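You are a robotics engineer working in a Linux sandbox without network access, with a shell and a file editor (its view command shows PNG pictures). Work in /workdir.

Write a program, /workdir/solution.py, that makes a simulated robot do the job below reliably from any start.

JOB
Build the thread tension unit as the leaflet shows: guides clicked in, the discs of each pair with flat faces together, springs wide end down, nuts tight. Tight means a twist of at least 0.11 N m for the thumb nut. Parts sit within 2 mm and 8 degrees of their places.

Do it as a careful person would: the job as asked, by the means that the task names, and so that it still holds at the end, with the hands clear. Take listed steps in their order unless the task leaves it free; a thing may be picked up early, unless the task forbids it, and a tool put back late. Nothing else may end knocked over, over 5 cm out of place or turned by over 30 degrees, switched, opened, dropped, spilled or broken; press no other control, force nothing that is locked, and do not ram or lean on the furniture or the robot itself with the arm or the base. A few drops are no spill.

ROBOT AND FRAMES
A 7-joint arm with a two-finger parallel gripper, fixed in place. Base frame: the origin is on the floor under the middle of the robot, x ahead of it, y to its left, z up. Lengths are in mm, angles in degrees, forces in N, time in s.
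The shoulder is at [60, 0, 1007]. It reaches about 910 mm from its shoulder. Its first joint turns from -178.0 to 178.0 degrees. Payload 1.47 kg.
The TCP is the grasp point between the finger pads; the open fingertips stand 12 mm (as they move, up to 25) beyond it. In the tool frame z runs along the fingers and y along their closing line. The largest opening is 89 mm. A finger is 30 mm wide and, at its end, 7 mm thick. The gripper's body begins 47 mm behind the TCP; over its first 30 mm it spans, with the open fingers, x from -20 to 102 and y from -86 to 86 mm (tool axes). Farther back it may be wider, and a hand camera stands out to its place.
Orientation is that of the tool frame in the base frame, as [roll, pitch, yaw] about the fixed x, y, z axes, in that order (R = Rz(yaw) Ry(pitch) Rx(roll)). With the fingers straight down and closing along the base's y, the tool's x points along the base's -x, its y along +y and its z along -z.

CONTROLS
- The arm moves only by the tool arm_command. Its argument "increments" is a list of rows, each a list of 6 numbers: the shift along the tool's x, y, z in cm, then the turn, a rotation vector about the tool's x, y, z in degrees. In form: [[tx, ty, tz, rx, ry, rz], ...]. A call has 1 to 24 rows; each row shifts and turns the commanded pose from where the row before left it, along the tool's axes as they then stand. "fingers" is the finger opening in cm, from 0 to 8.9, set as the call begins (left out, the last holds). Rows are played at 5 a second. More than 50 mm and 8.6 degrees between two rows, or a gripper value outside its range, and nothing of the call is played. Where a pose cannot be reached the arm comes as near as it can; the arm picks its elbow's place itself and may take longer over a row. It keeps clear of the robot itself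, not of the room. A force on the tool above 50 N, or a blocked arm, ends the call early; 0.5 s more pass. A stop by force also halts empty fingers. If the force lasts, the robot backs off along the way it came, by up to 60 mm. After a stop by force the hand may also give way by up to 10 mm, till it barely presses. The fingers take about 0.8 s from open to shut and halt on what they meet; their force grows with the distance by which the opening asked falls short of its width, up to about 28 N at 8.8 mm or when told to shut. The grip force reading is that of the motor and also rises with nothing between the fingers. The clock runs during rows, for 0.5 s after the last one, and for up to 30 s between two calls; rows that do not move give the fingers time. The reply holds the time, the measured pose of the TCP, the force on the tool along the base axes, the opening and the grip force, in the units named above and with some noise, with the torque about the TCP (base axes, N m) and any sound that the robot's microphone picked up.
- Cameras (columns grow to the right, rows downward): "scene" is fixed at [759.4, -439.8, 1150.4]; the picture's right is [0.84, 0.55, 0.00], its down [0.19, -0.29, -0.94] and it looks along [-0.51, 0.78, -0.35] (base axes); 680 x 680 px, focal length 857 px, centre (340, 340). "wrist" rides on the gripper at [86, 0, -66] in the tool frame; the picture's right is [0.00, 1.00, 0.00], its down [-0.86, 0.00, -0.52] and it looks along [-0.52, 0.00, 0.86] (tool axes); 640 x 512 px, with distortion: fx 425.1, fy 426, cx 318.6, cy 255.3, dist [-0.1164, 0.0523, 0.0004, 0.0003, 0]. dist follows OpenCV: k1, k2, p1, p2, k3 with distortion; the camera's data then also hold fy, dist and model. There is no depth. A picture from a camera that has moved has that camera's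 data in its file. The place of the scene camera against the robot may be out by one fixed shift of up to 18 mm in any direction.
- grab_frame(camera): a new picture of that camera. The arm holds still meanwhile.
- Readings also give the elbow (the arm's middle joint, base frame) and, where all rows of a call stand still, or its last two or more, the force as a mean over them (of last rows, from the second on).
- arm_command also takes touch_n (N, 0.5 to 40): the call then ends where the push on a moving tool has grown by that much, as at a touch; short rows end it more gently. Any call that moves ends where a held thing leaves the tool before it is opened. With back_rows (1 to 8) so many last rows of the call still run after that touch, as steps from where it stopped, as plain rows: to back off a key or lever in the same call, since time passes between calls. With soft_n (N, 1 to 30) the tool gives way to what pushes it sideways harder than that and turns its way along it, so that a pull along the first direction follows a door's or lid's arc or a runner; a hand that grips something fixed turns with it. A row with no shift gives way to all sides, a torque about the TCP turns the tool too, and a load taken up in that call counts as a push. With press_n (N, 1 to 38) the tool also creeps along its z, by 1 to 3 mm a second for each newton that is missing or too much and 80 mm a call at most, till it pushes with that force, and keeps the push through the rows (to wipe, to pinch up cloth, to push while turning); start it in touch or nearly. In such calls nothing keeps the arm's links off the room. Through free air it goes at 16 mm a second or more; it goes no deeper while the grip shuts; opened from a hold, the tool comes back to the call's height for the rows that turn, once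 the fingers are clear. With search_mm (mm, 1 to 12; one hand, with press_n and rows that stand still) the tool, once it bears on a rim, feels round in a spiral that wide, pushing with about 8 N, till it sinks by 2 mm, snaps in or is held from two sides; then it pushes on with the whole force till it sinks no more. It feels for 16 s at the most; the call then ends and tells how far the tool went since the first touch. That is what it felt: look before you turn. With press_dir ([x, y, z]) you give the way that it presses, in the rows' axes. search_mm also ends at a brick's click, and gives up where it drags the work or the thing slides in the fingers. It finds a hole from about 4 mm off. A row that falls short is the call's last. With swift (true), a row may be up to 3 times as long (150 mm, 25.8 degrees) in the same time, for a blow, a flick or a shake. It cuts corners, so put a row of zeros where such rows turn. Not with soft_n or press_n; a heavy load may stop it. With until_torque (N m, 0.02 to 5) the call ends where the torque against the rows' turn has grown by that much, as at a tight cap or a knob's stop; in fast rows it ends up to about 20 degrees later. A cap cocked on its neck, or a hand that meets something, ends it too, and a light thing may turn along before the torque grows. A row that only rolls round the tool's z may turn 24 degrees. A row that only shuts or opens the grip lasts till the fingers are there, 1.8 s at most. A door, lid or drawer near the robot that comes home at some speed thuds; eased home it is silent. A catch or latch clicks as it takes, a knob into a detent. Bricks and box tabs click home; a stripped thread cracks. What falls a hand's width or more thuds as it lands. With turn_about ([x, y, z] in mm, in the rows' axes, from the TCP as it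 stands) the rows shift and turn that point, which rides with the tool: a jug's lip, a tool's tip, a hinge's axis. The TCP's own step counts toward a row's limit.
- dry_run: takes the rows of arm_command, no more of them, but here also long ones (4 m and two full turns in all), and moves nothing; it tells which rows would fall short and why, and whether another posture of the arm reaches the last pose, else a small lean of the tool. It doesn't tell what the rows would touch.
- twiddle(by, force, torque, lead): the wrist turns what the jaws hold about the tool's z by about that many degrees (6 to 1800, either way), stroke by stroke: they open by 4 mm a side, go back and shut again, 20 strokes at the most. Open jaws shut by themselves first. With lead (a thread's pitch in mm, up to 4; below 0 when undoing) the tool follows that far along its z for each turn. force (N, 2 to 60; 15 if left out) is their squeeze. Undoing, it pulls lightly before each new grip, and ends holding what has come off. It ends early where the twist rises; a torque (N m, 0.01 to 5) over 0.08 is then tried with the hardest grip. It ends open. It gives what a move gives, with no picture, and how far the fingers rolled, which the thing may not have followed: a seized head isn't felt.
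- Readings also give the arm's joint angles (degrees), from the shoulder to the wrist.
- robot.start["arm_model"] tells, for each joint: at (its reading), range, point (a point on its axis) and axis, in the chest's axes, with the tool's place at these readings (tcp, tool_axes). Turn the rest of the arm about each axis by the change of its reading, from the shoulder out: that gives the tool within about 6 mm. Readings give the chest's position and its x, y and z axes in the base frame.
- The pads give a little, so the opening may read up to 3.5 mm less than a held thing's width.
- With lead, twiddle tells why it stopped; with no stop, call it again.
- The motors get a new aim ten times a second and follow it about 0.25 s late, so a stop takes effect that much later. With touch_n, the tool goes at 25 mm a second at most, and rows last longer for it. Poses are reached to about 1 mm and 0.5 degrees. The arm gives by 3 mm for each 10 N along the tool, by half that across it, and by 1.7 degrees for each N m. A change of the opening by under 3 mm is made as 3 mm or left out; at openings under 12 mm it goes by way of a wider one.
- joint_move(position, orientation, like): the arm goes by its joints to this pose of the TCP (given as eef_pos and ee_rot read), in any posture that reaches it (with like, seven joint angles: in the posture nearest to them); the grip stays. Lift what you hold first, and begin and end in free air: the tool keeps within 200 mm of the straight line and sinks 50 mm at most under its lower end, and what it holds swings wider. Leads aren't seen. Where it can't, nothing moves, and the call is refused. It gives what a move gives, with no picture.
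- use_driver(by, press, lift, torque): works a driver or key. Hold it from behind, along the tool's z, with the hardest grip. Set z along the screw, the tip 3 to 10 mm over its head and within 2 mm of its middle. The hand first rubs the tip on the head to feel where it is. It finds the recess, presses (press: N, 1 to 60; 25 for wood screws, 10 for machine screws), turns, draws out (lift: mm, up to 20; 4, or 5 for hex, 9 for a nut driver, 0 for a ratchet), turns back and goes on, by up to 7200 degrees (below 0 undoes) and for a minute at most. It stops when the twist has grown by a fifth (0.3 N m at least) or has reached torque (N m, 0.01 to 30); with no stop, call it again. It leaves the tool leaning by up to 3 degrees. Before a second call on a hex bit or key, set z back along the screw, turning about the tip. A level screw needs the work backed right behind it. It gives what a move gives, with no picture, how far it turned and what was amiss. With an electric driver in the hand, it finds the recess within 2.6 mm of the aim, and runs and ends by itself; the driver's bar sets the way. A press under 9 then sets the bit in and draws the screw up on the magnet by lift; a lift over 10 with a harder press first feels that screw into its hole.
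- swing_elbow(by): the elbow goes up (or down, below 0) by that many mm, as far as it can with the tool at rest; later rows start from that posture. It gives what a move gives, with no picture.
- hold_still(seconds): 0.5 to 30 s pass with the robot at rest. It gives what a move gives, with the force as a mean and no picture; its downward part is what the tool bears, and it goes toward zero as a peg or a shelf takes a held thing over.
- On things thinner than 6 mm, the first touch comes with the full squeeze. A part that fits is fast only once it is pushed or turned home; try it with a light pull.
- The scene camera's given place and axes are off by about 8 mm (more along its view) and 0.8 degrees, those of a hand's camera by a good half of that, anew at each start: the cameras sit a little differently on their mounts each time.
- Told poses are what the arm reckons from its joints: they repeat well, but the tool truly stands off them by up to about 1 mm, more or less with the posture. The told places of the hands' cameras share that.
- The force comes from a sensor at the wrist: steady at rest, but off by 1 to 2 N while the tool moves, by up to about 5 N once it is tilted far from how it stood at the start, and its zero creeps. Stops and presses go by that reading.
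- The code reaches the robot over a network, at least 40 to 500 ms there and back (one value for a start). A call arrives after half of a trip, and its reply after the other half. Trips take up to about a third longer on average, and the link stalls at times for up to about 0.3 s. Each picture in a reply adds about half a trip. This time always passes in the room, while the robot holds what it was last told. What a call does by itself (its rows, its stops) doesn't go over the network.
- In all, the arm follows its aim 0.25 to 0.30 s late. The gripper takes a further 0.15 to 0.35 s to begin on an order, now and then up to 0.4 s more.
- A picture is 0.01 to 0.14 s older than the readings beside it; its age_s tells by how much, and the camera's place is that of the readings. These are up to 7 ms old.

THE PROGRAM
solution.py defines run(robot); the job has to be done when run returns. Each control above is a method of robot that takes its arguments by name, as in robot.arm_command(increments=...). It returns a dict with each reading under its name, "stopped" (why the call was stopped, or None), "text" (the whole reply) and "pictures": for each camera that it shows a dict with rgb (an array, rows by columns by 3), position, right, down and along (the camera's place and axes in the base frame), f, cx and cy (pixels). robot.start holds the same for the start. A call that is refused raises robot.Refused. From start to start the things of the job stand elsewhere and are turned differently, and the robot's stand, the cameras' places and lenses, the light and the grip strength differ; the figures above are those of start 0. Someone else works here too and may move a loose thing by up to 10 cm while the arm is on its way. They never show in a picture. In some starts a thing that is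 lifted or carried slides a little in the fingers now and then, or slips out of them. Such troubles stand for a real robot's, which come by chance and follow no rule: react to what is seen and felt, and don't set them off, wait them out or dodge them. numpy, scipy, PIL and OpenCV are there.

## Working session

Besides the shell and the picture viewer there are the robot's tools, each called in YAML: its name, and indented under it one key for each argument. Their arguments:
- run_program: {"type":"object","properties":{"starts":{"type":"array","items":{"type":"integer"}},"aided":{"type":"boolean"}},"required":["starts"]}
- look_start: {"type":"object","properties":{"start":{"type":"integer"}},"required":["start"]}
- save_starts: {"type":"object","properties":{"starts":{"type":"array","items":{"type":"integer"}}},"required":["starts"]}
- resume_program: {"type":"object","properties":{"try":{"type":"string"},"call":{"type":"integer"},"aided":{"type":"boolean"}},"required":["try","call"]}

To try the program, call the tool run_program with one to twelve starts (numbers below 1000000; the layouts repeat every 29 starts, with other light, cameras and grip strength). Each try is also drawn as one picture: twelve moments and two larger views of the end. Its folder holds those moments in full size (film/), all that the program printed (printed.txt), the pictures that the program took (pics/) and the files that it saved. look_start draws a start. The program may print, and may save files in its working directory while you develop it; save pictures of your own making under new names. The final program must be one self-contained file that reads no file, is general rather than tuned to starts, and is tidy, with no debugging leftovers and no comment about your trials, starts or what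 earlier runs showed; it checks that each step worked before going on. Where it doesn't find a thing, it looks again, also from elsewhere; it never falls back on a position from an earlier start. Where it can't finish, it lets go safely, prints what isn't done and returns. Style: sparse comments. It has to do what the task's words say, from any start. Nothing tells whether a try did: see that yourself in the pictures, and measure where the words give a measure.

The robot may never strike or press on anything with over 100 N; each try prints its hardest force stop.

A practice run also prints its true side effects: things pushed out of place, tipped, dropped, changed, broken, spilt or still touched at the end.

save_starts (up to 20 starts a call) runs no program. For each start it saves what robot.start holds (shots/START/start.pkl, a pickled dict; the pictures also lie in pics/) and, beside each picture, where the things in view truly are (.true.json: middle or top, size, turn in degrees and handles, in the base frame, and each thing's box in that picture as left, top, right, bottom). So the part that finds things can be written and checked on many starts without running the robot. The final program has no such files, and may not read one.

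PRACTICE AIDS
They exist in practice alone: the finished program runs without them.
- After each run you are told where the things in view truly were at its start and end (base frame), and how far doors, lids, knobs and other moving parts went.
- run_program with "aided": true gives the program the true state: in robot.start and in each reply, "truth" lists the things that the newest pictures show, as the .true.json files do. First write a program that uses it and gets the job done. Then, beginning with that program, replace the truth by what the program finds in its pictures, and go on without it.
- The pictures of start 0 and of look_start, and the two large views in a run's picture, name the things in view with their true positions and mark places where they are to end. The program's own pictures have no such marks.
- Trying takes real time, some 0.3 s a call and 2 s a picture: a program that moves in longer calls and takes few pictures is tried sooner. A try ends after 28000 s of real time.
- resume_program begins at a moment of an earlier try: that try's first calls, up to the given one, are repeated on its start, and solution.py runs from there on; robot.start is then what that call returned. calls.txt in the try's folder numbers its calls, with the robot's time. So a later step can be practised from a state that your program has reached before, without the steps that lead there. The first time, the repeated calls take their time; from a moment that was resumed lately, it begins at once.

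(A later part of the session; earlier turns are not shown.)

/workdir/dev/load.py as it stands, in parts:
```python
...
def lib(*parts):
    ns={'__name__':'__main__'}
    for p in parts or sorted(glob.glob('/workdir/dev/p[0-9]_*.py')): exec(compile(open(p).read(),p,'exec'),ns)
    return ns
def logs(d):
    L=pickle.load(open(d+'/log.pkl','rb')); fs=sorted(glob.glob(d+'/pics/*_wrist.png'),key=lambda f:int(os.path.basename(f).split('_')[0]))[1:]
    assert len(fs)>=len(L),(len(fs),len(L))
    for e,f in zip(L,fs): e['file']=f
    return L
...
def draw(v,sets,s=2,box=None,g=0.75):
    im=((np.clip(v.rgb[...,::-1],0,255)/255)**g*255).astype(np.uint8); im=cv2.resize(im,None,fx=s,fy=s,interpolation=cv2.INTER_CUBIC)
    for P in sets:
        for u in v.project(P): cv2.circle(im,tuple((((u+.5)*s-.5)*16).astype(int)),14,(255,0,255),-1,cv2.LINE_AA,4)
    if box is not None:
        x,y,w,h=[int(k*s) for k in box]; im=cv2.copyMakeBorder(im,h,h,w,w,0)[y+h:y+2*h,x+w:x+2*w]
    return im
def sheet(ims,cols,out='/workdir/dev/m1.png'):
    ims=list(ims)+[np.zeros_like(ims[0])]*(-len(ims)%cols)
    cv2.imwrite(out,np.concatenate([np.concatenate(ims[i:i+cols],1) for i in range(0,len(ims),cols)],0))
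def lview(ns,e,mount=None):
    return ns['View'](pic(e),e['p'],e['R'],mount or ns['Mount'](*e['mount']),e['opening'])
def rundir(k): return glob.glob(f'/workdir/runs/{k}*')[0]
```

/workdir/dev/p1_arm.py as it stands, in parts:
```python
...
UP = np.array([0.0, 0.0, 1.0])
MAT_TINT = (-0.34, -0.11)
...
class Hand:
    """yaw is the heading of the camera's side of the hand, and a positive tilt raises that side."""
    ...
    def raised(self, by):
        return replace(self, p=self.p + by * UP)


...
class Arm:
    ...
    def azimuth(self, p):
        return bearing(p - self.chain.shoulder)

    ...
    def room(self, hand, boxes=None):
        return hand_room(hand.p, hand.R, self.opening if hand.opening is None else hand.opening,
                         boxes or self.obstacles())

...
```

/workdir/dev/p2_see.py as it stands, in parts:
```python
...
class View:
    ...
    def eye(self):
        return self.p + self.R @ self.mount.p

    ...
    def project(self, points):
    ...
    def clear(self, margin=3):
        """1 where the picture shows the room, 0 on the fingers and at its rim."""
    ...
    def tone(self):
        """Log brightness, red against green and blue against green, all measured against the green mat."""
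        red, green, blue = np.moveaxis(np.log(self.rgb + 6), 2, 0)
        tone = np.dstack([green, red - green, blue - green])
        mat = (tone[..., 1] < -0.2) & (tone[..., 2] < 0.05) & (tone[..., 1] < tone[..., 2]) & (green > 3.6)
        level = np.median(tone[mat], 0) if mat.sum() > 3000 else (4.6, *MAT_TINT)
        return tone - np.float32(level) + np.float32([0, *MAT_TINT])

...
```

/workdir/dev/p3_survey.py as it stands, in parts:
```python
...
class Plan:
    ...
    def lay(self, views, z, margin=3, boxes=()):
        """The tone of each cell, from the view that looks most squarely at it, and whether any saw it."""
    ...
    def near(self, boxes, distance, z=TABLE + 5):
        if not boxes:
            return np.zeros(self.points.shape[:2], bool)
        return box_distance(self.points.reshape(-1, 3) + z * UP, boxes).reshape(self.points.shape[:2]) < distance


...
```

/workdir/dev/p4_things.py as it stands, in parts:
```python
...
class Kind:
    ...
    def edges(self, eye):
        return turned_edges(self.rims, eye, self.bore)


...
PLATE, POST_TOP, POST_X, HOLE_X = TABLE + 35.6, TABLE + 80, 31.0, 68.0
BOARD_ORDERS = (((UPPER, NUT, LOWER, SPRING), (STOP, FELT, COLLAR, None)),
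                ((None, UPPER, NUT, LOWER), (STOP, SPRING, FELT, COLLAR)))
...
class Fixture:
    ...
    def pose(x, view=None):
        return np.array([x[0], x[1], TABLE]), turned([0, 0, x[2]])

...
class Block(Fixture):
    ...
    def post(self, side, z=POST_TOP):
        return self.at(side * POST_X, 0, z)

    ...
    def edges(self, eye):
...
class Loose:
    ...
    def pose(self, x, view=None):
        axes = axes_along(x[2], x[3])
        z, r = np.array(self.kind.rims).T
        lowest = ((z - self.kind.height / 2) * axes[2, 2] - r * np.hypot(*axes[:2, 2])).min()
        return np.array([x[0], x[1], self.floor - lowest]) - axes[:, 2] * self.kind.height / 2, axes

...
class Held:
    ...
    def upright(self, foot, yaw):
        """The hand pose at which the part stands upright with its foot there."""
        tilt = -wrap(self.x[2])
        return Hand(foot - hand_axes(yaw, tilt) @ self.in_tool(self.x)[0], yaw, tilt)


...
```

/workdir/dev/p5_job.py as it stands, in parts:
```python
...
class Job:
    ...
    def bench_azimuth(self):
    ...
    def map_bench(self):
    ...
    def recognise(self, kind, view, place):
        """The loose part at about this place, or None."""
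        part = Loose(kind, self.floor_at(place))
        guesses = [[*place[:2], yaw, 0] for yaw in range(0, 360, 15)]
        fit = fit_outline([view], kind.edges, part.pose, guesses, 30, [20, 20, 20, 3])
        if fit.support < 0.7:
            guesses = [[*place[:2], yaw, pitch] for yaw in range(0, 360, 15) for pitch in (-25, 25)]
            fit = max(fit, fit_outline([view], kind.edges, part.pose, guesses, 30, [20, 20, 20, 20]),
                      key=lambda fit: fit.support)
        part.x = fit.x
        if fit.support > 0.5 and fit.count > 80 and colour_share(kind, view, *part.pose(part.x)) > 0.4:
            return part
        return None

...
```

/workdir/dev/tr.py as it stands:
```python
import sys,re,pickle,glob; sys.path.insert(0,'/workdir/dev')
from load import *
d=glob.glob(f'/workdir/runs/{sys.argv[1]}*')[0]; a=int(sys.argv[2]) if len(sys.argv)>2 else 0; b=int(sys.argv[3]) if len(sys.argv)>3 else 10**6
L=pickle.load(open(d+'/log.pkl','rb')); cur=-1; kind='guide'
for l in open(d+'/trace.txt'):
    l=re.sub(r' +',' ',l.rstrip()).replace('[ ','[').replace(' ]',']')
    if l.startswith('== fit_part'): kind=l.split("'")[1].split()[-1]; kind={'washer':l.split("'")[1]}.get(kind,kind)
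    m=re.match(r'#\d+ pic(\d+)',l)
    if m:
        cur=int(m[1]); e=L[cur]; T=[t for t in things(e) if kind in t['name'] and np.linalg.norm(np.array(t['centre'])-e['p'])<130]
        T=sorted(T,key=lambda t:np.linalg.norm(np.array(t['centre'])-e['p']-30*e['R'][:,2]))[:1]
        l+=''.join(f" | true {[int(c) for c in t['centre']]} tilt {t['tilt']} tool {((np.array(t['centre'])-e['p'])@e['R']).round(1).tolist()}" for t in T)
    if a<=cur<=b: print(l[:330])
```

View /workdir/dev/m1.png

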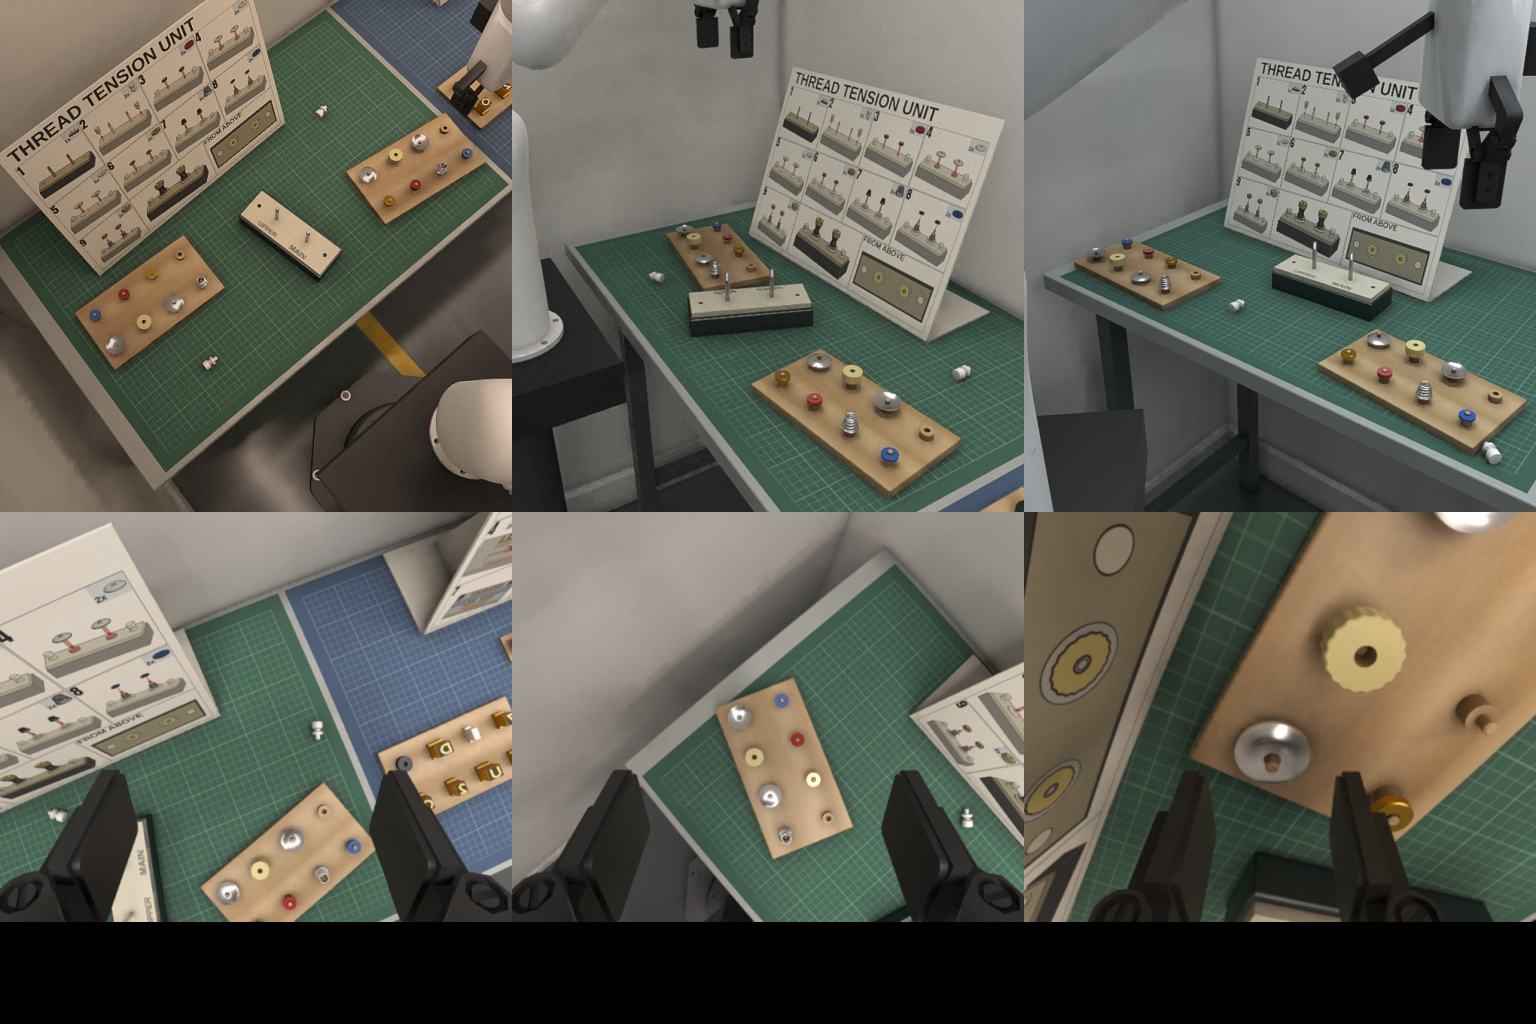

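```bash
cd /workdir; python dev/tr.py 017_start9 47 | cut -c1-260; grep dry runs/017_start9/trace.txt | cut -c1-100 | sed 's/[0-9.]\+/N/g' | sort | uniq -c; python dev/tr.py 017_start15 11 | cut -c1-250 | sed 's/row [0-9]*//g' | awk '!s[$0]++' | head -30; python dev/tr.py 017_start7 11 19 | cut -c1-150;  python - <<'E'
import sys; sys.path.insert(0,'dev')
from load import *
ns=lib()
L=logs(rundir('017_start11')); e=L[36]; v=lview(ns,e)
K={k.name:k for k in ns['STACK']}
b=ns['Board']([596.48,138.04],130.93,ns['BOARD_ORDERS'][0]); b.parts={k:K.get(q) for k,q in e['boards'][1][1].items()} if abs(e['boards'][1][0][0]-596)<20 else {k:K.get(q) for k,q in e['boards'][0][1].items()}
o,A=b.pose(b.x); E=b.edges((v.eye-o)@A)
sheet([draw(v,[E[:,:3]@A.T+o],2)],1)
E
```

```text
#191 pic47 _look2<take_from_peg [436.8 97.4 815.2] [82. 0.] w 26.0 t 257 | true [436, 97, 763] tilt 0 tool [-0.6, -0.8, 52.2]
 fit refit [402.71 74.54 261.82] 0.88 467
 fit seated [-0.06] 0.93 67
 #193 arm {'touch_n': 5} [436.4, 97.3, 784.7] F [0.1, 0.3, -0.3] w 26.0
 held grip felt washer [0.13 21.3 -0.1]
#198 pic48 _look2<fit_part [437. 97.8 819.9] [82. 0.] w 17.9 t 265 | true [437, 98, 799] tilt 0 tool [0.2, -0.0, 20.9]
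 fit measure_held [-0.22 1.05] 0.81 43
 TROUBLE in fit_part there is no clear way for the arm
      1   dry every row is in reach
#40 pic11 _look2<look_at [273.9 407.8 829.4] [63. 5.] w 88.7 t 52 | true [284, 432, 747] tilt 90 tool [18.6, -1.7, 84.4]
 fit recognise [283.56 432.95 222.06 0.18] 0.89 166
#45 pic12 _look2<pick_loose [268. 419.1 798.2] [42. 50.] w 25.6 t 59 | true [284, 432, 747] tilt 90 tool [-26.1, 1.1, 48.6]
 fit pick_loose [283.97 432.63 221.99 0.] 0.9 153
 #47 arm {'touch_n': 4} [268.5, 419.7, 768.3] F [0.4, 0.2, 1.2] w 25.6
 held grip guide [-2.75 29.92 39.9]
#51 pic13 _look2<fit_guide [268.8 418.9 803.2] [42. 50.] w 14.0 t 65 | true [284, 432, 782] tilt 90 tool [-3.4, 0.5, 29.0]
 fit measure_held [0.15 1.09] 0.84 93
 dry would fall short: , 10, 11, 12, 13, 14, 15, 16 (: joint 3, 5 at its end (1 is at the shoulder); short by 9.0 mm and 5.0 degrees; another pos
 dry would fall short: , 11, 12, 13, 14, 15, 16, 17 (: joint 3, 5 at its end (1 is at the shoulder); short by 16.0 mm and 8.0 degrees; another
 dry would fall short: , 11, 12, 13, 14, 15, 16, 17, 18 (: joint 3, 5 at its end (1 is at the shoulder); short by 7.0 mm and 4.0 degrees; anoth
 dry would fall short: , 12, 13, 14, 15, 16, 17, 18, 19 (: joint 3, 5 at its end (1 is at the shoulder); short by 13.0 mm and 8.0 degrees; anot
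 dry would fall short: , 7, 8, 9, 10, 11, 12, 13 (: joint 3, 5 at its end (1 is at the shoulder); short by 11.0 mm and 8.0 degrees; another postu
 dry would fall short: , 8, 9, 10, 11, 12, 13, 14 (: joint 3, 5 at its end (1 is at the shoulder); short by 15.0 mm and 12.0 degrees; another pos
 dry would fall short: , 9, 10, 11, 12, 13, 14, 15 (: joint 3, 5 at its end (1 is at the shoulder); short by 19.0 mm and 17.0 degrees; another po
 dry would fall short: , 9, 10, 11, 12, 13, 14, 15, 16 (: joint 3, 5 at its end (1 is at the shoulder); short by 13.0 mm and 12.0 degrees; anothe
 TROUBLE in fit_guide there is no clear way for the arm
#39 pic11 _look2<look_at [412.1 289.1 835.1] [39. 25.] w 88.7 t 50 | true [444, 323, 747] tilt 90 tool [4.8, -6.0, 99.3]
 fit recognise [444.08 323.68 277.6 -0.65] 0.87 143
#43 pic12 _look2<pick_loose [444.6 320.1 795.8] [98. 0.] w 26.0 t 54 | true [444, 323, 747] tilt 90 tool [3.0, -0.3, 48.8]
 fit pick_loose [443.73 323.87 277.37 -0.] 0.92 143
 #45 arm {'touch_n': 4} [444.5, 319.9, 766.6] F [-0.1, 0.1, 0.2] w 26.0
 held grip guide [4.04 19.6 90.]
 #52 arm {'touch_n': 3} [420.1, 336.7, 766.6] F [-0.2, 0.2, -0.3] w 14.1
 #58 arm {} [392.7, 309.0, 835.1] F [0.01, 0.1, 0.06] w 88.7
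#59 pic13 _look2<look_at [392.7 309. 835.1] [43. 25.] w 88.7 t 72 | true [424, 337, 747] tilt 90 tool [1.0, 0.9, 97.6]
 fit recognise [423.98 337.66 223.07 0.72] 0.88 161
#63 pic14 _look2<pick_loose [421.5 334.6 795.7] [43. 0.] w 26.0 t 75 | true [424, 337, 747] tilt 90 tool [3.4, 0.0, 48.7]
 fit pick_loose [423.9 337.66 223.01 -0.] 0.85 144
 #65 arm {'touch_n': 4} [420.7, 334.9, 766.1] F [-0.2, 0.1, 0.2] w 26.0
 held grip guide [4.2 19.01 89.9]
 #72 arm {'touch_n': 3} [343.3, 416.0, 766.3] F [0.1, 0.0, -0.2] w 13.7
 #78 arm {} [319.9, 383.9, 834.3] F [-0.1, -0.02, -0.04] w 88.7
#79 pic15 _look2<look_at [319.9 383.9 834.3] [56. 25.] w 88.7 t 93 | true [343, 420, 747] tilt 90 tool [2.3, -1.0, 97.2]
 fit recognise [342.95 420.21 276.21 0.] 0.88 161
#83 pic16 _look2<pick_loose [343.3 416.5 795.6] [96. 0.] w 26.4 t 97 | true [343, 420, 747] tilt 90 tool [3.5, 0.1, 48.6]
 fit pick_loose [342.79 420.47 276.11 -0.] 0.85 143
 #85 arm {'touch_n': 4} [343.1, 416.4, 766.2] F [-0.1, -0.1, 0.0] w 26.4
 held grip guide [4.04 19.21 89.9]
 #92 arm {'touch_n': 3} [420.0, 336.5, 766.3] F [-0.1, 0.1, -0.1] w 13.7
 #98 arm {} [392.2, 309.3, 834.5] F [-0.14, 0.01, -0.07] w 88.7
#99 pic17 _look2<look_at [392.2 309.3 834.5] [43. 25.] w 88.7 t 114 | true [422, 339, 747] tilt 90 tool [1.0, -1.4, 97.1]
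 fit recognise [422.45 338.56 223.16 0.9] 0.88 160
#103 pic18 _look2<pick_loose [419.7 335.8 795.6] [43. 0.] w 26.0 t 118 | true [422, 339, 747] tilt 90 tool [3.8, -0.9, 48.6]
 fit pick_loose [422.58 339. 223.04 -0.] 0.9 144
 #105 arm {'touch_n': 4} [419.4, 336.3, 765.7] F [-0.1, -0.1, 0.0] w 26.0
 held grip guide [4.21 18.71 89.9]
 #112 arm {'touch_n': 3} [343.2, 415.9, 766.3] F [0.0, -0.1, -0.2] w 13.7
 TROUBLE in fit_guide a guide does not lie so that it can be taken
== fit_guide [1] call 115
 #119 arm {} [392.0, 308.8, 834.7] F [-0.16, 0.13, -0.02] w 88.7
#120 pic19 _look2<look_at [392. 308.8 834.7] [43. 25.] w 88.7 t 138
```

View /workdir/dev/m1.png

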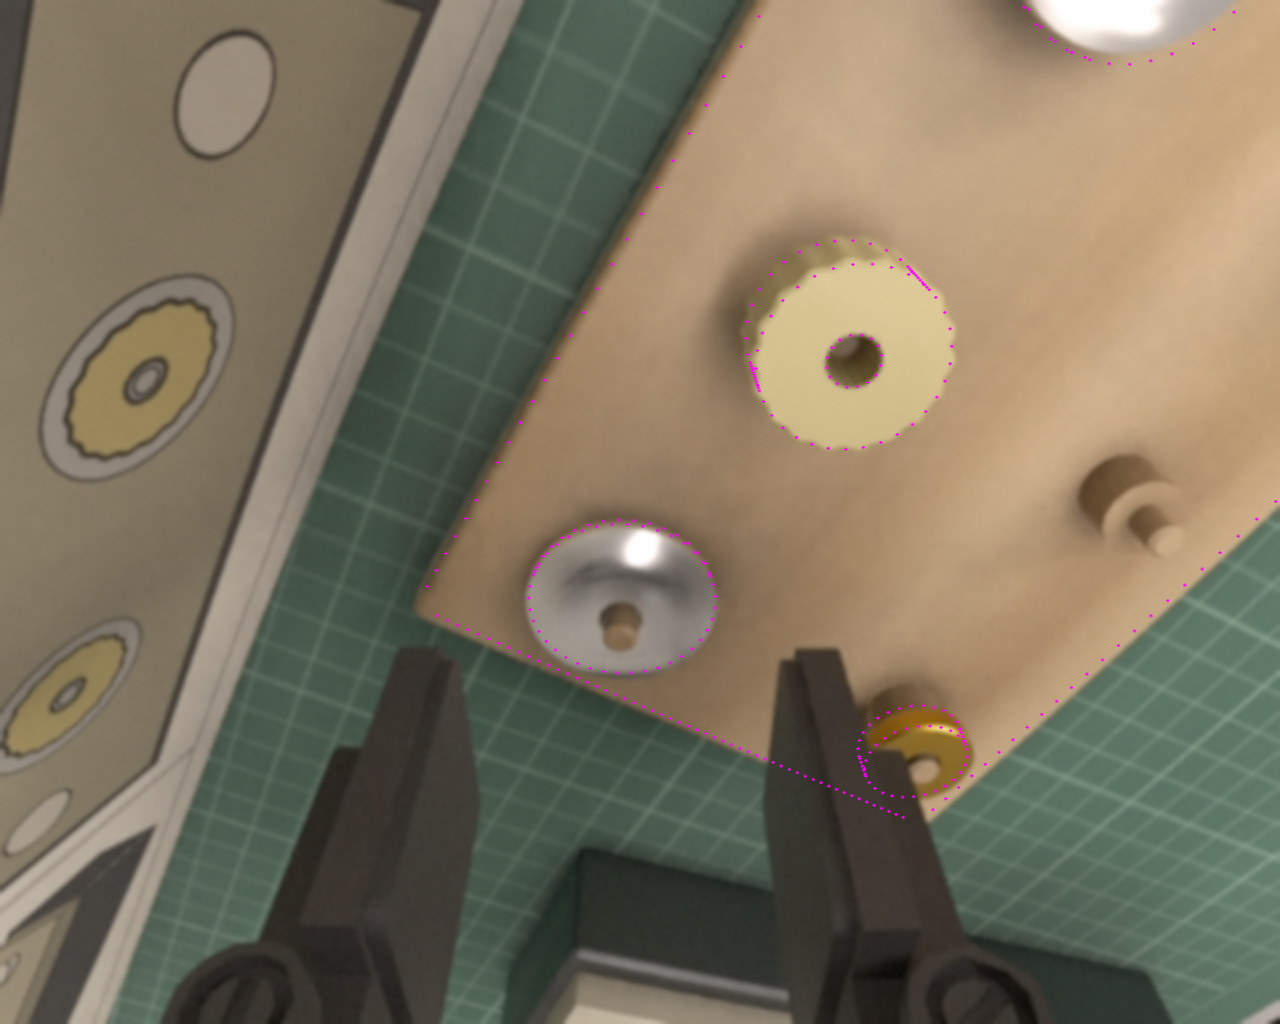

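```bash
cd /workdir; cat >> dev/load.py <<'E'
def fixtures(ns,e):
    K={k.name:k for k in ns['STACK']}
    bl=ns['Block'](e['block'][0][:2],e['block'][0][2]); bl.guides=set(e['block'][1]); bl.stacks={k:[K[q] for q in s] for k,s in e['block'][2].items()}
    bs=[]
    for x,parts in e['boards']:
        b=ns['Board'](x[:2],x[2],ns['BOARD_ORDERS'][0]); b.parts={k:K.get(q) for k,q in parts.items()}; bs.append(b)
    return bl,bs
E
cat > dev/t20.py <<'E'
import sys; sys.path.insert(0,'dev')
from load import *
ns=lib()
for r in sys.argv[1:]:
    L=logs(rundir(r)); out={'board':[],'block':[]}
    for e in L:
        if e['name'].endswith('take_from_peg'): key='board'
        elif e['name'].endswith('fit_part') and 850<e['p'][2]: key='block'
        else: continue
        if len(out[key])>=6: continue
        bl,bs=fixtures(ns,e); f=bl if key=='block' else min(bs,key=lambda b:np.linalg.norm(b.x[:2]-e['p'][:2]))
        pose=lambda x,view:(np.array([x[0],x[1],740+x[3]]),ns['turned']([0,0,x[2]]))
        fit=ns['fit_outline']([lview(ns,e)],f.edges,pose,[[*f.x,0]],12,[3,3,.3,3])
        out[key].append(f'{fit.x[3]:.1f}({fit.support:.2f})')
    print(r,'board',*out['board'],'| block',*out['block'])
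E
python dev/t20.py 017_start11 017_start7 017_start10 017_start12 017_start16 015_start4 015_start1 015_start8 014
```

```text
017_start11 board 0.0(0.75) 1.8(0.82) 2.1(0.79) 2.0(0.78) 2.3(0.79) 2.2(0.80) | block 0.8(0.93) 0.8(0.90) 0.6(0.82) 0.9(0.87)
017_start7 board 0.1(0.79) 0.3(0.81) 0.3(0.84) 0.3(0.72) 0.2(0.91) 0.6(0.66) | block -0.1(0.76) -0.2(0.88) -0.1(0.89) 0.1(0.87) -0.2(0.82) -0.2(0.90)
017_start10 board 0.5(0.84) 0.2(0.79) 0.4(0.79) 0.5(0.81) 0.5(0.82) 0.2(0.86) | block -0.0(0.86) 0.2(0.89) 0.0(0.88) 0.0(0.92) 0.0(0.88) -0.3(0.88)
017_start12 board 0.4(0.86) -0.1(0.72) 0.5(0.80) 0.7(0.83) 0.7(0.70) 0.1(0.87) | block 0.0(0.93) 0.2(0.92) 0.3(0.90) 0.3(0.90) 0.1(0.82) 0.1(0.91)
017_start16 board 0.6(0.82) -0.1(0.78) 0.4(0.78) 0.4(0.82) 0.3(0.78) 0.6(0.90) | block -0.2(0.94) -0.1(0.93) -0.5(0.87) -0.1(0.91) -0.2(0.90) 0.1(0.92)
015_start4 board 0.4(0.80) 0.6(0.88) 0.7(0.85) 0.8(0.82) 0.8(0.94) 1.3(0.89) | block 0.1(0.90) 0.0(0.90) 0.3(0.81) 0.3(0.90) -0.0(0.86) 0.0(0.94)
015_start1 board 0.5(0.73) 0.4(0.88) 0.3(0.84) 0.5(0.65) 0.7(0.90) 0.5(0.76) | block -0.0(0.92) 0.2(0.90) 0.0(0.90) 0.4(0.88) 0.0(0.82) 0.0(0.91)
015_start8 board 0.3(0.80) -0.0(0.74) -0.1(0.72) -0.1(0.79) 0.3(0.73) 0.5(0.85) | block 0.0(0.90) -0.0(0.92) 0.1(0.90) 0.0(0.89) 0.0(0.79) -0.1(0.92)
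014 board 0.4(0.85) 0.0(0.75) 0.5(0.80) 0.6(0.87) 0.5(0.81) 0.5(0.93) | block -0.1(0.86) -0.1(0.91) -0.0(0.91) 0.1(0.89) -0.0(0.89) 0.0(0.91)
```

```bash
cd /workdir; grep -c joint_move runs/01[57]*/trace.txt | sed 's/runs.//;s/.trace.txt//' | tr '\n' ' '; head -12 runs/017_start15/trace.txt | cut -c1-250; python - <<'E'
import pickle,numpy as np
np.set_printoptions(precision=0,suppress=True,linewidth=200)
for s in range(29):
    d=pickle.load(open(f'shots/{s}/start.pkl','rb'))
    if s==0: print(d['arm_model']['range'])
    print(s,np.array(d['joint angles']),np.array(d['eef_pos']),np.array(d['ee_rot']),np.array(d['chest position']))
E
```

```text
015_start1:1 015_start2:3 015_start3:1 015_start4:2 015_start5:2 015_start8:1 017_start10:1 017_start11:2 017_start12:1 017_start13:1 017_start14:1 017_start15:1 017_start16:1 017_start6:0 017_start7:1 017_start9:1   dry every row is in reach
  joint_move
#6 pic0 _look2<survey [ 495.3  114.7 1090.4] [15. 35.] w 88.7 t 9
#9 pic1 _look2<survey [ 344.9  348.8 1091.1] [50. 35.] w 88.7 t 12
#12 pic2 _look2<survey [  86.   449.2 1089.8] [86. 35.] w 88.7 t 15
#15 pic3 _look2<calibrate [419.8 446.6 929.7] [51. 10.] w 88.7 t 19
#18 pic4 _look2<calibrate [384.  480.2 874.2] [21. 20.] w 88.7 t 22
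#21 pic5 _look2<calibrate [456.9 412.4 869.4] [-24.   0.] w 88.7 t 25
#24 pic6 _look2<calibrate [384.2 480.  869.5] [-109.    0.] w 88.7 t 28
  #27 arm {} [441.7, 425.2, 925.5] F [-0.48, 0.19, -0.12] w 88.7  
#28 pic7 _look2<calibrate [441.7 425.2 925.5] [ 39. -15.] w 88.7 t 35
#31 pic8 _look2<calibrate [383.9 480.2 870.6] [126.   0.] w 88.7 t 40
[[-175.0, 175.0], [-116.0, 118.0], [-175.0, 175.0], [-3.0, 181.0], [-175.0, 175.0], [-95.0, 178.0], [-175.0, 175.0]]
0 [-99. -50.  64. 122.  44.  87. 131.] [ 456.  -80. 1003.] [-180.    0.  180.] [   0.   -0. 1007.]
1 [ 92.   4.   1. 102.   0.  74. -87.] [  34.  498. 1029.] [-180.    0.  180.] [  -0.    0. 1007.]
2 [  68.  -36.  -35.  130.  -20.   82. -138.] [ 371.  126. 1045.] [180.   0. 180.] [   0.   -0. 1007.]
3 [  65.  -16.  -31.  116.   -8.   78. -143.] [ 416.  202. 1056.] [180.   0. 180.] [  -0.   -0. 1007.]
4 [-40. -13.   5. 118.   1.  75. 144.] [ 397. -237. 1044.] [ 180.    0. -180.] [   0.   -0. 1007.]
5 [  78.  -46.  -43.  120.  -30.   97. -139.] [ 389.   48. 1098.] [-180.    0.  180.] [  -0.   -0. 1007.]
6 [-40.  -5.   2. 118.   0.  67. 142.] [ 412. -276.  995.] [-180.    0. -180.] [   0.    0. 1007.]
7 [-103.  -46.   64.  122.   41.   84.  127.] [ 446. -126. 1002.] [-180.    0. -180.] [   0.   -0. 1007.]
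8 [  72.  -38.  -38.  124.  -22.   87. -139.] [ 382.  103. 1072.] [ 180.    0. -180.] [  -0.    0. 1007.]
9 [  77.  -52.  -44.  119.  -34.  101. -142.] [ 389.    3. 1099.] [ 180.    0. -180.] [  -0.   -0. 1007.]
10 [  84.  -44.  -62.  126.  -38.   81. -143.] [455.  27. 994.] [ 180.    0. -180.] [   0.    0. 1007.]
11 [  95.  -34.  -62.  124.  -31.   76. -134.] [443. 135. 995.] [-180.    0.  180.] [  -0.   -0. 1007.]
12 [  88.  -36.  -66.  108.  -33.   89. -152.] [ 494.   -0. 1066.] [-180.    0. -180.] [  -0.   -0. 1007.]
13 [  73.  -58.  -42.  123.  -36.  104. -143.] [ 365.  -25. 1094.] [-180.    0. -180.] [   0.    0. 1007.]
14 [  84.  -21.  -54.  120.  -18.   74. -143.] [ 446.  160. 1018.] [ 180.   -0. -180.] [  -0.    0. 1007.]
15 [  94.  -40.  -60.  116.  -33.   87. -136.] [ 453.   97. 1050.] [180.   0. 180.] [  -0.   -0. 1007.]
16 [ 92.  -9.   0. 112.   0.  77. -88.] [  44.  435. 1054.] [-180.    0.  180.] [   0.   -0. 1007.]
17 [-34.  -5.   2. 112.   0.  73. 148.] [ 447. -236. 1032.] [ 180.    0. -180.] [   0.   -0. 1007.]
18 [  81.  -15.  -48.  113.  -12.   78. -144.] [ 444.  193. 1052.] [-180.    0. -180.] [  -0.   -0. 1007.]
19 [  34.    1.    3.  106.   -0.   73. -143.] [ 447.  292. 1024.] [180.   0. 180.] [   0.   -0. 1007.]
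20 [  73.  -33.  -39.  125.  -20.   82. -138.] [ 392.  132. 1055.] [-180.    0.  180.] [   0.   -0. 1007.]
21 [-98. -44.  61. 118.  38.  88. 132.] [ 452. -100. 1036.] [-180.   -0.  180.] [   0.    0. 1007.]
22 [  89.  -35.  -69.  114.  -33.   82. -150.] [ 496.   22. 1028.] [-180.    0. -180.] [  -0.    0. 1007.]
23 [-105.  -49.   65.  123.   44.   85.  125.] [ 445. -127.  996.] [-180.    0.  180.] [  -0.    0. 1007.]
24 [-46. -22.   2. 131.   1.  71. 135.] [ 322. -257. 1012.] [ 180.    0. -180.] [  -0.   -0. 1007.]
25 [-92.   5.  -1. 102.   0.  73.  87.] [  37. -505. 1023.] [ 180.    0. -180.] [  -0.   -0. 1007.]
26 [  43.    2.    2.  103.   -0.   75. -135.] [ 408.  344. 1040.] [180.   0. 180.] [  -0.   -0. 1007.]
27 [  22.    1.    8.  109.   -0.   70. -149.] [ 475.  244. 1012.] [180.   0. 180.] [   0.   -0. 1007.]
28 [  58.  -10.    1.  109.    0.   82. -122.] [ 283.  362. 1085.] [ 180.    0. -180.] [   0.    0. 1007.]
```

```bash
cd /workdir
for d in runs/01[57]_start*; do grep -h -A4 "'touch_n': 4} .* w 2[23]\.[0-9] " $d/trace.txt | grep "w 2[23]\.\|twi " | grep -v pic | sed -E "s/.*(twi|arm) \{[^}]*\} \[[^,]*,[^,]*, ([0-9.]*)\].* w ([0-9.]*) (.*)/\2 \4/; s/\{'fingers rolled': //; s/, 'strokes': [0-9]*\}//; s/the twist at the wrist rose to the torque asked for/TIGHT/" | tr '\n' '|'; echo; done | grep .
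```

```text
841.2 TOUCH |837.9  1090.0|834.9  900.0|834.1 TIGHT 143.0|841.1 TOUCH |836.5  1040.0|834.3  900.0|834.4 TIGHT 242.0|
841.2 TOUCH |837.6  1090.0|835.1  900.0|834.2 TIGHT 132.0|841.0 TOUCH |837.2  1090.0|835.3  900.0|834.7 TIGHT 143.0|
840.8 TOUCH |837.9  1100.0|835.9  900.0|836.1 TIGHT 140.0|840.9 TOUCH |838.8  1110.0|835.8  900.0|835.3 TIGHT 143.0|
840.4 TOUCH |837.3  1060.0|835.2  900.0|835.4 TIGHT 217.0|
840.9 TOUCH |835.8  1110.0|832.6  900.0|831.7 TIGHT 144.0|841.4 TOUCH |839.7  1100.0|836.1  880.0|835.6 TIGHT 144.0|
840.7  |837.8  1060.0|836.1  930.0|835.9 TIGHT 145.0|
840.9  |838.2  871.0|835.4  910.0|834.0 TIGHT 360.0|
841.4 TOUCH |839.1  871.0|835.9  920.0|834.7 TIGHT 362.0|841.4 TOUCH |838.4  1070.0|836.3  900.0|836.6 TIGHT 182.0|
```

```bash
cd /workdir; cat > dev/t21.py <<'E'
import sys,json; sys.path.insert(0,'dev')
from load import *
def mat(rgb):
    rgb=cv2.GaussianBlur(rgb.astype(np.float32),(0,0),1.5)[::3,::3]
    r,g,b=np.moveaxis(np.log(rgb+6),2,0); a,c=r-g,b-g
    m=((a+c)<-0.26)&(a<-0.08)&(c<0.12)&(g>3.4)
    return np.r_[np.median(np.c_[g[m],a[m],c[m]],0),m.mean()] if m.sum()>100 else np.full(4,np.nan)
for d in sorted(glob.glob('runs/01[57]_start*')):
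    fs=sorted(glob.glob(d+'/pics/*_wrist.png'))[1::4]
    if len(fs)<3: continue
    M=np.array([mat(cv2.imread(f)[...,::-1]) for f in fs]); M=M[M[:,3]>0.05]
    print(d[9:],'wrist',np.median(M,0),'sd',M.std(0)[:3],'rng',M[:,0].min().round(2),M[:,0].max().round(2))
S=[];E=[]
for s in range(40):
    d=pickle.load(open(f'shots/{s}/start.pkl','rb')); p=d['pictures']['scene']; S.append(mat(p['rgb']))
    at=np.array(p['position'])+np.array(p['along'])*(760-p['position'][2])/p['along'][2]
    T=json.load(open(glob.glob(f'shots/{s}/**/*scene.true.json',recursive=True)[0])); T=T if isinstance(T,list) else T['things']
    c=np.mean([t['centre'] for t in T if 'nut' in t['name']],0)
    E.append([np.degrees(np.arctan2(at[1],at[0]-60)-np.arctan2(c[1],c[0]-60)),np.hypot(at[0]-60,at[1])])
S=np.array(S); print(S.min(0),S.max(0)); print(S[:,1].round(2)); print(S[:,2].round(2)); print(np.array(E).T.round())
E
python dev/t21.py
```

```text
start1 wrist [ 4.39 -0.32 -0.13  0.3 ] sd [0.11 0.01 0.  ] rng 4.12 4.66
start2 wrist [ 4.52 -0.33 -0.13  0.41] sd [0.1  0.01 0.  ] rng 4.3 4.72
start3 wrist [ 4.49 -0.33 -0.14  0.41] sd [0.15 0.01 0.  ] rng 4.17 4.56
start4 wrist [ 4.49 -0.31 -0.19  0.58] sd [0.05 0.   0.  ] rng 4.42 4.62
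start5 wrist [ 4.51 -0.34 -0.15  0.38] sd [0.1  0.01 0.  ] rng 4.43 4.69
start8 wrist [ 4.58 -0.4  -0.13  0.37] sd [0.1 0.  0. ] rng 4.32 4.78
start10 wrist [ 4.41 -0.31 -0.18  0.38] sd [0.15 0.01 0.  ] rng 4.11 4.7
start11 wrist [ 4.51 -0.27 -0.19  0.44] sd [0.14 0.01 0.  ] rng 4.23 4.67
start12 wrist [ 4.71 -0.31 -0.17  0.42] sd [0.07 0.01 0.  ] rng 4.63 4.84
start13 wrist [ 4.67 -0.31 -0.16  0.56] sd [0.01 0.   0.  ] rng 4.67 4.7
start14 wrist [ 4.29 -0.22 -0.25  0.57] sd [0.08 0.   0.  ] rng 4.15 4.46
start15 wrist [ 4.52 -0.37 -0.1   0.53] sd [0.12 0.   0.  ] rng 4.33 4.61
start16 wrist [ 4.5  -0.36 -0.2   0.4 ] sd [0.12 0.01 0.  ] rng 4.31 4.83
start7 wrist [ 4.23 -0.32 -0.18  0.45] sd [0.12 0.01 0.  ] rng 3.92 4.54
start9 wrist [ 4.43 -0.32 -0.16  0.37] sd [0.15 0.01 0.  ] rng 4.02 4.58
[ 4.25 -0.41 -0.26  0.07] [ 4.78 -0.21 -0.02  0.29]
[-0.32 -0.34 -0.33 -0.32 -0.36 -0.34 -0.23 -0.31 -0.35 -0.32 -0.29 -0.28 -0.32 -0.34 -0.3  -0.37 -0.31 -0.3  -0.31 -0.32 -0.32 -0.32 -0.32 -0.31 -0.33 -0.41 -0.4  -0.36
 -0.33 -0.34 -0.28 -0.31 -0.36 -0.28 -0.33 -0.34 -0.31 -0.34 -0.36 -0.21]
[-0.19 -0.13 -0.13 -0.15 -0.15 -0.2  -0.26 -0.16 -0.15 -0.16 -0.19 -0.18 -0.19 -0.12 -0.18 -0.11 -0.21 -0.18 -0.17 -0.16 -0.16 -0.21 -0.11 -0.17 -0.11 -0.15 -0.02 -0.14
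 -0.14 -0.14 -0.21 -0.15 -0.12 -0.2  -0.16 -0.19 -0.18 -0.19 -0.07 -0.24]
[[  27.    0.    9.    2.   19.   13.    4.   25.    6.   23.   -6.   17.   -3.    2.    0.    1.    6.   18.    9.   -1.   -1.    2.   -3.    4.   19.    3.  -17.
     2.    9.   11.   -4.   -4.    6.    8.  -13.    5.   12.    1.  -14.   15.]
 [ 447.  530.  438.  410.  589.  555.  416.  703.  417.  402.  559. 1029.  608.  381.  428.  662.  544.  534.  436.  421.  421.  505.  423.  437.  889.  553.  402.
   533.  566.  385.  378.  357.  361.  466.  454.  399.  389.  535.  279. 1093.]]
```

```bash
cd /workdir; python - <<'E'
p='dev/p2_see.py'; s=open(p).read()
s=s.replace("""        mat = (tone[..., 1] < -0.2) & (tone[..., 2] < 0.05) & (tone[..., 1] < tone[..., 2]) & (green > 3.6)
        level = np.median(tone[mat], 0) if mat.sum() > 3000 else (4.6, *MAT_TINT)
""","""        mat = (red + blue - 2 * green < -0.3) & (np.abs(red - blue + 0.18) < 0.32) & (green > 3.5)
        level = np.median(tone[mat], 0) if mat.sum() > 3000 else (4.5, -0.32, -0.16)
""")
open(p,'w').write(s)
E
cat > dev/t22.py <<'E'
import sys,json,re; sys.path.insert(0,'dev')
from load import *
ns=lib(); Job=ns['Job']
class R: pass
def job(d):
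    L=logs(d); s=int(d.split('start')[1]); r=R(); r.start=pickle.load(open(f'shots/{s}/start.pkl','rb')); j=Job(r)
    j.mount=ns['Mount'](*L[-1]['mount']); j.azimuth=j.bench_azimuth()
    j.survey_views=[lview(ns,e,j.mount) for e in L[:3]]
    return j,L
if __name__=='__main__':
  for d in sorted(glob.glob('runs/01[57]_start*')):
    if not os.path.exists(d+'/log.pkl') or 'start13' in d: continue
    j,L=job(d); j.block=j.map_bench(); j.block.x=L[-1]['block'][0]
    G=ns['GUIDE']; plan=ns['Plan'](j.mat.centre,480,2.0)
    boxes=j.leaflet+j.block.boxes()+[box for board in j.boards for box in board.boxes()[1:]]
    tone,seen=plan.lay(j.survey_views,747,8,boxes); allowed=seen&plan.near([j.mat],25)&~plan.near([b.boxes()[0] for b in j.boards],-4)
    P,S=ns['spots'](plan,ns['ramp'](ns['paleness'](tone)*tone[...,0],0,.6)*seen,17,allowed,.06)
    out=[]
    for p,s in list(zip(P,S))[:6]:
        p=p+747*ns['UP']; vs=[v for v in j.survey_views if ns['sample'](v.clear(8),v.project(p))[0]>.99]; v=min(vs,key=lambda v:np.linalg.norm(v.eye-p))
        part=ns['Loose'](G,740); f=ns['fit_outline']([v],G.edges,part.pose,[[*p[:2],y,0] for y in range(0,360,30)],6,[20,20,20,1])
        out.append(f'({p[0]:.0f},{p[1]:.0f}) {s:.2f}/{f.support:.2f}')
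    sweep=min(ns['hand_room'](j.block.post(sd,835),ns['hand_axes'](y),36,j.leaflet+j.scenery) for sd in (1,-1) for y in range(0,360,10))
    print(d[9:],*out,'| sweep',round(sweep))
E
python dev/t22.py
```

```text
start1 (314,469) 0.21/0.54 (562,305) 0.20/0.86 (444,15) 0.16/0.46 (426,9) 0.10/0.41 (-106,543) 0.08/0.27 (506,77) 0.07/0.43 | sweep 76
start2 (390,122) 0.21/0.44 (628,-160) 0.20/0.44 (312,-404) 0.15/0.30 (804,-374) 0.08/0.33 (306,88) 0.08/0.25 (746,-404) 0.08/0.29 | sweep 72
start3 (179,418) 0.20/0.54 (603,2) 0.17/0.85 (539,-104) 0.15/0.32 (825,186) 0.11/0.32 (487,-52) 0.09/0.18 (169,264) 0.06/0.29 | sweep 75
start4 (585,-75) 0.21/0.55 (385,427) 0.19/0.87 (309,-259) 0.10/0.33 (309,459) 0.09/0.34 (379,-305) 0.09/0.38 (297,367) 0.08/0.38 | sweep 47
start5 (496,296) 0.21/0.38 (280,246) 0.21/0.55 (506,-66) 0.16/0.28 (-34,474) 0.10/0.29 (-20,450) 0.07/0.38 (58,546) 0.07/0.36 | sweep 38
start8 (625,-158) 0.21/0.39 (525,288) 0.18/0.48 (311,-354) 0.16/0.31 (305,116) 0.10/0.25 (303,384) 0.07/0.35 (307,-92) 0.06/0.28 | sweep 107
start10 (487,295) 0.20/0.53 (589,-257) 0.20/0.84 (409,-305) 0.15/0.34 (711,459) 0.08/0.20 (403,379) 0.07/0.46 (719,443) 0.06/0.25 | sweep 71
start11 (389,410) 0.20/0.86 (733,70) 0.19/0.51 (541,-102) 0.14/0.30 (1,438) 0.08/0.31 (839,196) 0.08/0.29 (311,748) 0.07/0.18 | sweep 74
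start12 (233,685) 0.20/0.58 (615,143) 0.20/0.41 (625,127) 0.14/0.38 (505,5) 0.12/0.27 (803,301) 0.08/0.26 (-35,543) 0.08/0.42 | sweep 28
start14 (385,-311) 0.21/0.86 (631,215) 0.21/0.43 (311,-501) 0.15/0.32 (731,-497) 0.12/0.25 (807,-443) 0.10/0.20 (309,239) 0.09/0.19 | sweep 43
start15 (524,90) 0.21/0.47 (278,428) 0.21/0.55 (542,40) 0.14/0.25 (812,310) 0.09/0.26 (-2,580) 0.08/0.27 (212,796) 0.07/0.24 | sweep 8
start16 (511,188) 0.20/0.59 (267,730) 0.18/0.82 (541,40) 0.18/0.30 (1,578) 0.08/0.26 (801,298) 0.08/0.25 (199,376) 0.08/0.27 | sweep 44
start7 (444,317) 0.20/0.51 (578,235) 0.19/0.60 (576,-137) 0.15/0.28 (844,131) 0.09/0.27 (836,297) 0.08/0.35 (36,405) 0.06/0.23 | sweep 20
start9 (509,-371) 0.20/0.87 (211,-503) 0.15/0.28 (465,259) 0.13/0.21 (207,-203) 0.08/0.46 | sweep 66
```

```bash
cd /workdir; cat > dev/t23.py <<'E'
import sys; sys.path.insert(0,'dev')
from t22 import *
j,L=job(rundir('017_start9')); j.block=j.map_bench(); e=L[48]; j.block,j.boards=fixtures(ns,e)
arm=j.arm; Hand=ns['Hand']
for b in j.leaflet+j.scenery: print(b.centre,b.half)
held=ns['Held'](ns['FELT'],np.array([0.13,21.3,0])); arm.opening=17.9
for turn in (0,180,30,-30,150,-150,60,-60,120,-120):
    g=held.upright(j.block.post(-1,778.1+12),j.block.yaw+turn)
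    print(turn,g.p,round(ns['wrap'](g.yaw-arm.azimuth(g.p))),round(arm.room(g),1),round(arm.room(g,j.leaflet),1),round(arm.room(g.raised(50),j.leaflet),1))
print('here',arm.room(Hand(e['p'],82,0,17.9)),arm.room(Hand(e['p'],82,0,17.9),j.leaflet))
E
python dev/t23.py;  python dev/tr.py 017_start9 11 12 | cut -c1-150; python dev/tr.py 017_start9 33 40 | grep -v "fit rec\|TROUB"| cut -c1-150
```

```text
[566.92 -84.35 884.32] [ 12. 218. 162.]
[619.31 -79.77 755.  ] [100. 218.  15.]
[669.12 -75.41 890.  ] [ 65. 218. 150.]
[ 961.49 -128.95 1620.  ] [ 200. 1500.  880.]
[ 451.49  510.05 1620.  ] [1500.  200.  880.]
[ 451.49 -742.95  762.5 ] [240.  200.   22.5]
[ 451.49 -842.95  795.  ] [240. 200.  55.]
[ 571.49 -827.95  890.  ] [120. 200. 150.]
0 [ 382.83 -135.2   813.9 ] -178 9.5 84.9 132.2
180 [ 382.59 -135.11  813.9 ] 2 9.5 68.4 83.8
30 [ 382.84 -135.14  813.9 ] -148 8.8 84.9 128.3
-30 [ 382.79 -135.26  813.9 ] 152 8.8 84.9 126.8
150 [ 382.63 -135.06  813.9 ] -28 8.8 84.9 113.8
-150 [ 382.58 -135.18  813.9 ] 32 8.8 59.7 75.1
60 [ 382.81 -135.07  813.9 ] -118 8.8 84.9 134.9
-60 [ 382.73 -135.28  813.9 ] 122 8.8 84.9 120.0
120 [ 382.69 -135.03  813.9 ] -58 8.8 84.9 120.0
-120 [ 382.61 -135.24  813.9 ] 62 8.8 74.6 90.0
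here 30.949185061597163 36.573972104157214
#40 pic11 _look2<look_at [476.5 -349.8 815.2] [-40. 25.] w 88.8 t 57
 fit recognise [516.43 -370.77 182.78 -1.17] 0.96 144
#45 pic12 _look2<pick_loose [495.6 -372. 798.9] [3. 50.] w 25.5 t 62
 fit pick_loose [516.3 -370.43 182.77 -0.] 0.82 153
 #47 arm {'touch_n': 4} [495.9, -372.0, 768.9] F [-0.6, 0.7, -1.1] w 25.5
 held grip guide [-3.68 29.89 40.2]
#127 pic33 _look2<survey [173.2 -384.1 1090.2] [-73. 35.] w 88.8 t 174
#130 pic34 _look2<survey [359.2 -265.6 1089.3] [-42. 35.] w 88.8 t 177
#133 pic35 _look2<survey [458.1 -39.2 1090.3] [-6. 35.] w 88.8 t 180
#136 pic36 _look2<survey [418.2 177.5 1089.7] [26. 35.] w 88.8 t 182
#139 pic37 _look2<look_at [298.7 9.8 814.7] [102. 25.] w 88.8 t 188 | true [285, 53, 747] tilt 90 tool [12.1, -4.7, 80.4]
#143 pic38 _look2<pick_loose [295.5 35.5 798.2] [120. 50.] w 26.0 t 191 | true [285, 53, 747] tilt 90 tool [-25.9, -0.4, 48.6]
 fit pick_loose [285.35 53.31 300.33 -0.] 0.86 153
 #145 arm {'touch_n': 4} [295.9, 35.1, 768.2] F [0.6, 0.6, 0.7] w 26.0
 held grip guide [-2.66 29.82 40.]
#149 pic39 _look2<fit_guide [295.5 35.3 803.3] [120. 50.] w 14.0 t 198 | true [285, 54, 782] tilt 90 tool [-2.5, 0.3, 30.1]
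 fit measure_held [-0.07 1.18] 0.82 100
#153 pic40 _look2<fit_guide [427.8 -167.2 838.9] [-60. -40.] w 14.0 t 206 | true [417, -149, 818] tilt 0 tool [-2.7, 0.3, 29.6]
 fit refit [353.35 -123.77 158.97] 0.91 197
 fit measure_held [0.09 2.76] 0.76 100
 #155 arm {'touch_n': 4} [427.5, -166.8, 805.8] F [0.7, 0.0, 0.3] w 14.0
 lowered [427.42 -166.53 808.73] 2.9
 #161 arm {} [416.8, -148.0, 853.0] F [0.08, 0.17, -0.08] w 0.0
```

```bash
cd /workdir; cat > dev/t24.py <<'E'
import sys; sys.path.insert(0,'dev')
from load import *
from collections import defaultdict
ns=lib(); ST=ns['STACK']; UP=ns['UP']
def sits(kind,view,foot):
    pose=lambda x,view:(foot+x,np.eye(3))
    fit=ns['fit_outline']([view],kind.edges,pose,[[0,0,0]],2,[.1,.1,.15])
    return fit.support,fit.x[2],ns['colour_share'](kind,view,foot+fit.x,np.eye(3)),np.hypot(*fit.x[:2])
res=defaultdict(list); ims=defaultdict(list)
for d in sorted(glob.glob('runs/01[457]_start*')):
    if not os.path.exists(d+'/log.pkl'): continue
    L=logs(d); prev=''
    for i,e in enumerate(L):
        if e['name'].endswith('fit_part') and e['p'][2]>850 and L[i-1]['p'][2]>850 and L[i-1]['name'].endswith('fit_part'):
            bl,_=fixtures(ns,e); side=min((1,-1),key=lambda s:np.linalg.norm(bl.post(s)[:2]-e['p'][:2])); k=len(bl.stacks[side]); v=lview(ns,e)
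            r=sits(ST[k],v,bl.post(side,ns['PLATE']+ST[k].seat)); res[ST[k].name,'+'].append(r); ims[k].append((r[0],d,i,side))
            if k<6: res[ST[k+1].name,'-'].append(sits(ST[k+1],v,bl.post(side,ns['PLATE']+ST[k+1].seat)))
for k,r in res.items():
    r=np.array(r); print(k,len(r),'sup',np.percentile(r[:,0],[0,10,50,90,100]),'z',np.percentile(r[:,1],[0,50,100]),'col',np.percentile(r[:,2],[0,50,100]),'xy',r[:,3].max().round(1))
out=[]
for k in range(7):
    for s,d,i,side in (min(ims[k]),sorted(ims[k])[len(ims[k])//2]):
        e=logs(d)[i]; bl,_=fixtures(ns,e); v=lview(ns,e); foot=bl.post(side,ns['PLATE']+ST[k].seat); u=v.project(foot+3*UP)
        out.append(draw(v,[ST[k].edges(v.eye-foot)[:,:3]+foot],2,(u[0]-55,u[1]-65,110,120)))
sheet(out[::2]+out[1::2],7)
E
python dev/t24.py
```

```text
('felt washer', '+') 23 sup [0.7  0.72 0.81 0.85 0.88] z [-0.3   0.04  0.81] col [0.8  0.86 0.9 ] xy 0.9
('lower disc', '-') 23 sup [0.   0.   0.   0.28 0.36] z [-0.06  0.    3.93] col [0.66 0.83 0.98] xy 2.3
('lower disc', '+') 20 sup [0.63 0.69 0.82 0.9  0.95] z [-0.05  0.1   1.24] col [1. 1. 1.] xy 1.0
('upper disc', '-') 20 sup [0.14 0.17 0.26 0.58 0.88] z [-7.54 -0.06  0.08] col [1. 1. 1.] xy 3.3
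('upper disc', '+') 20 sup [0.53 0.67 0.76 0.83 0.88] z [-0.94 -0.06  1.08] col [1. 1. 1.] xy 1.7
('brass collar', '-') 20 sup [0.17 0.23 0.32 0.39 0.45] z [-4.56 -0.07  1.54] col [0. 0. 0.] xy 3.1
('brass collar', '+') 20 sup [0.62 0.62 0.7  0.8  0.86] z [-0.86  0.01  2.67] col [0.83 0.9  0.9 ] xy 2.7
('cone spring', '-') 20 sup [0.41 0.48 0.5  0.6  0.66] z [-7.05 -3.19 -0.11] col [0.14 0.16 0.33] xy 2.8
('cone spring', '+') 20 sup [0.55 0.62 0.68 0.8  0.83] z [-2.47 -0.04  1.21] col [0.93 0.99 1.  ] xy 1.2
('stop washer', '-') 20 sup [0.29 0.35 0.39 0.54 0.58] z [-2.49  0.01  1.93] col [0. 0. 0.] xy 1.8
('stop washer', '+') 20 sup [0.63 0.64 0.69 0.75 0.82] z [-0.71 -0.    0.43] col [0.8 0.8 0.9] xy 1.0
('thumb nut', '-') 20 sup [0.12 0.16 0.2  0.31 0.36] z [-2.4  -0.11  0.38] col [0. 0. 0.] xy 1.8
('thumb nut', '+') 20 sup [0.69 0.7  0.77 0.84 0.86] z [-0.43  0.37  1.52] col [1. 1. 1.] xy 1.9
```

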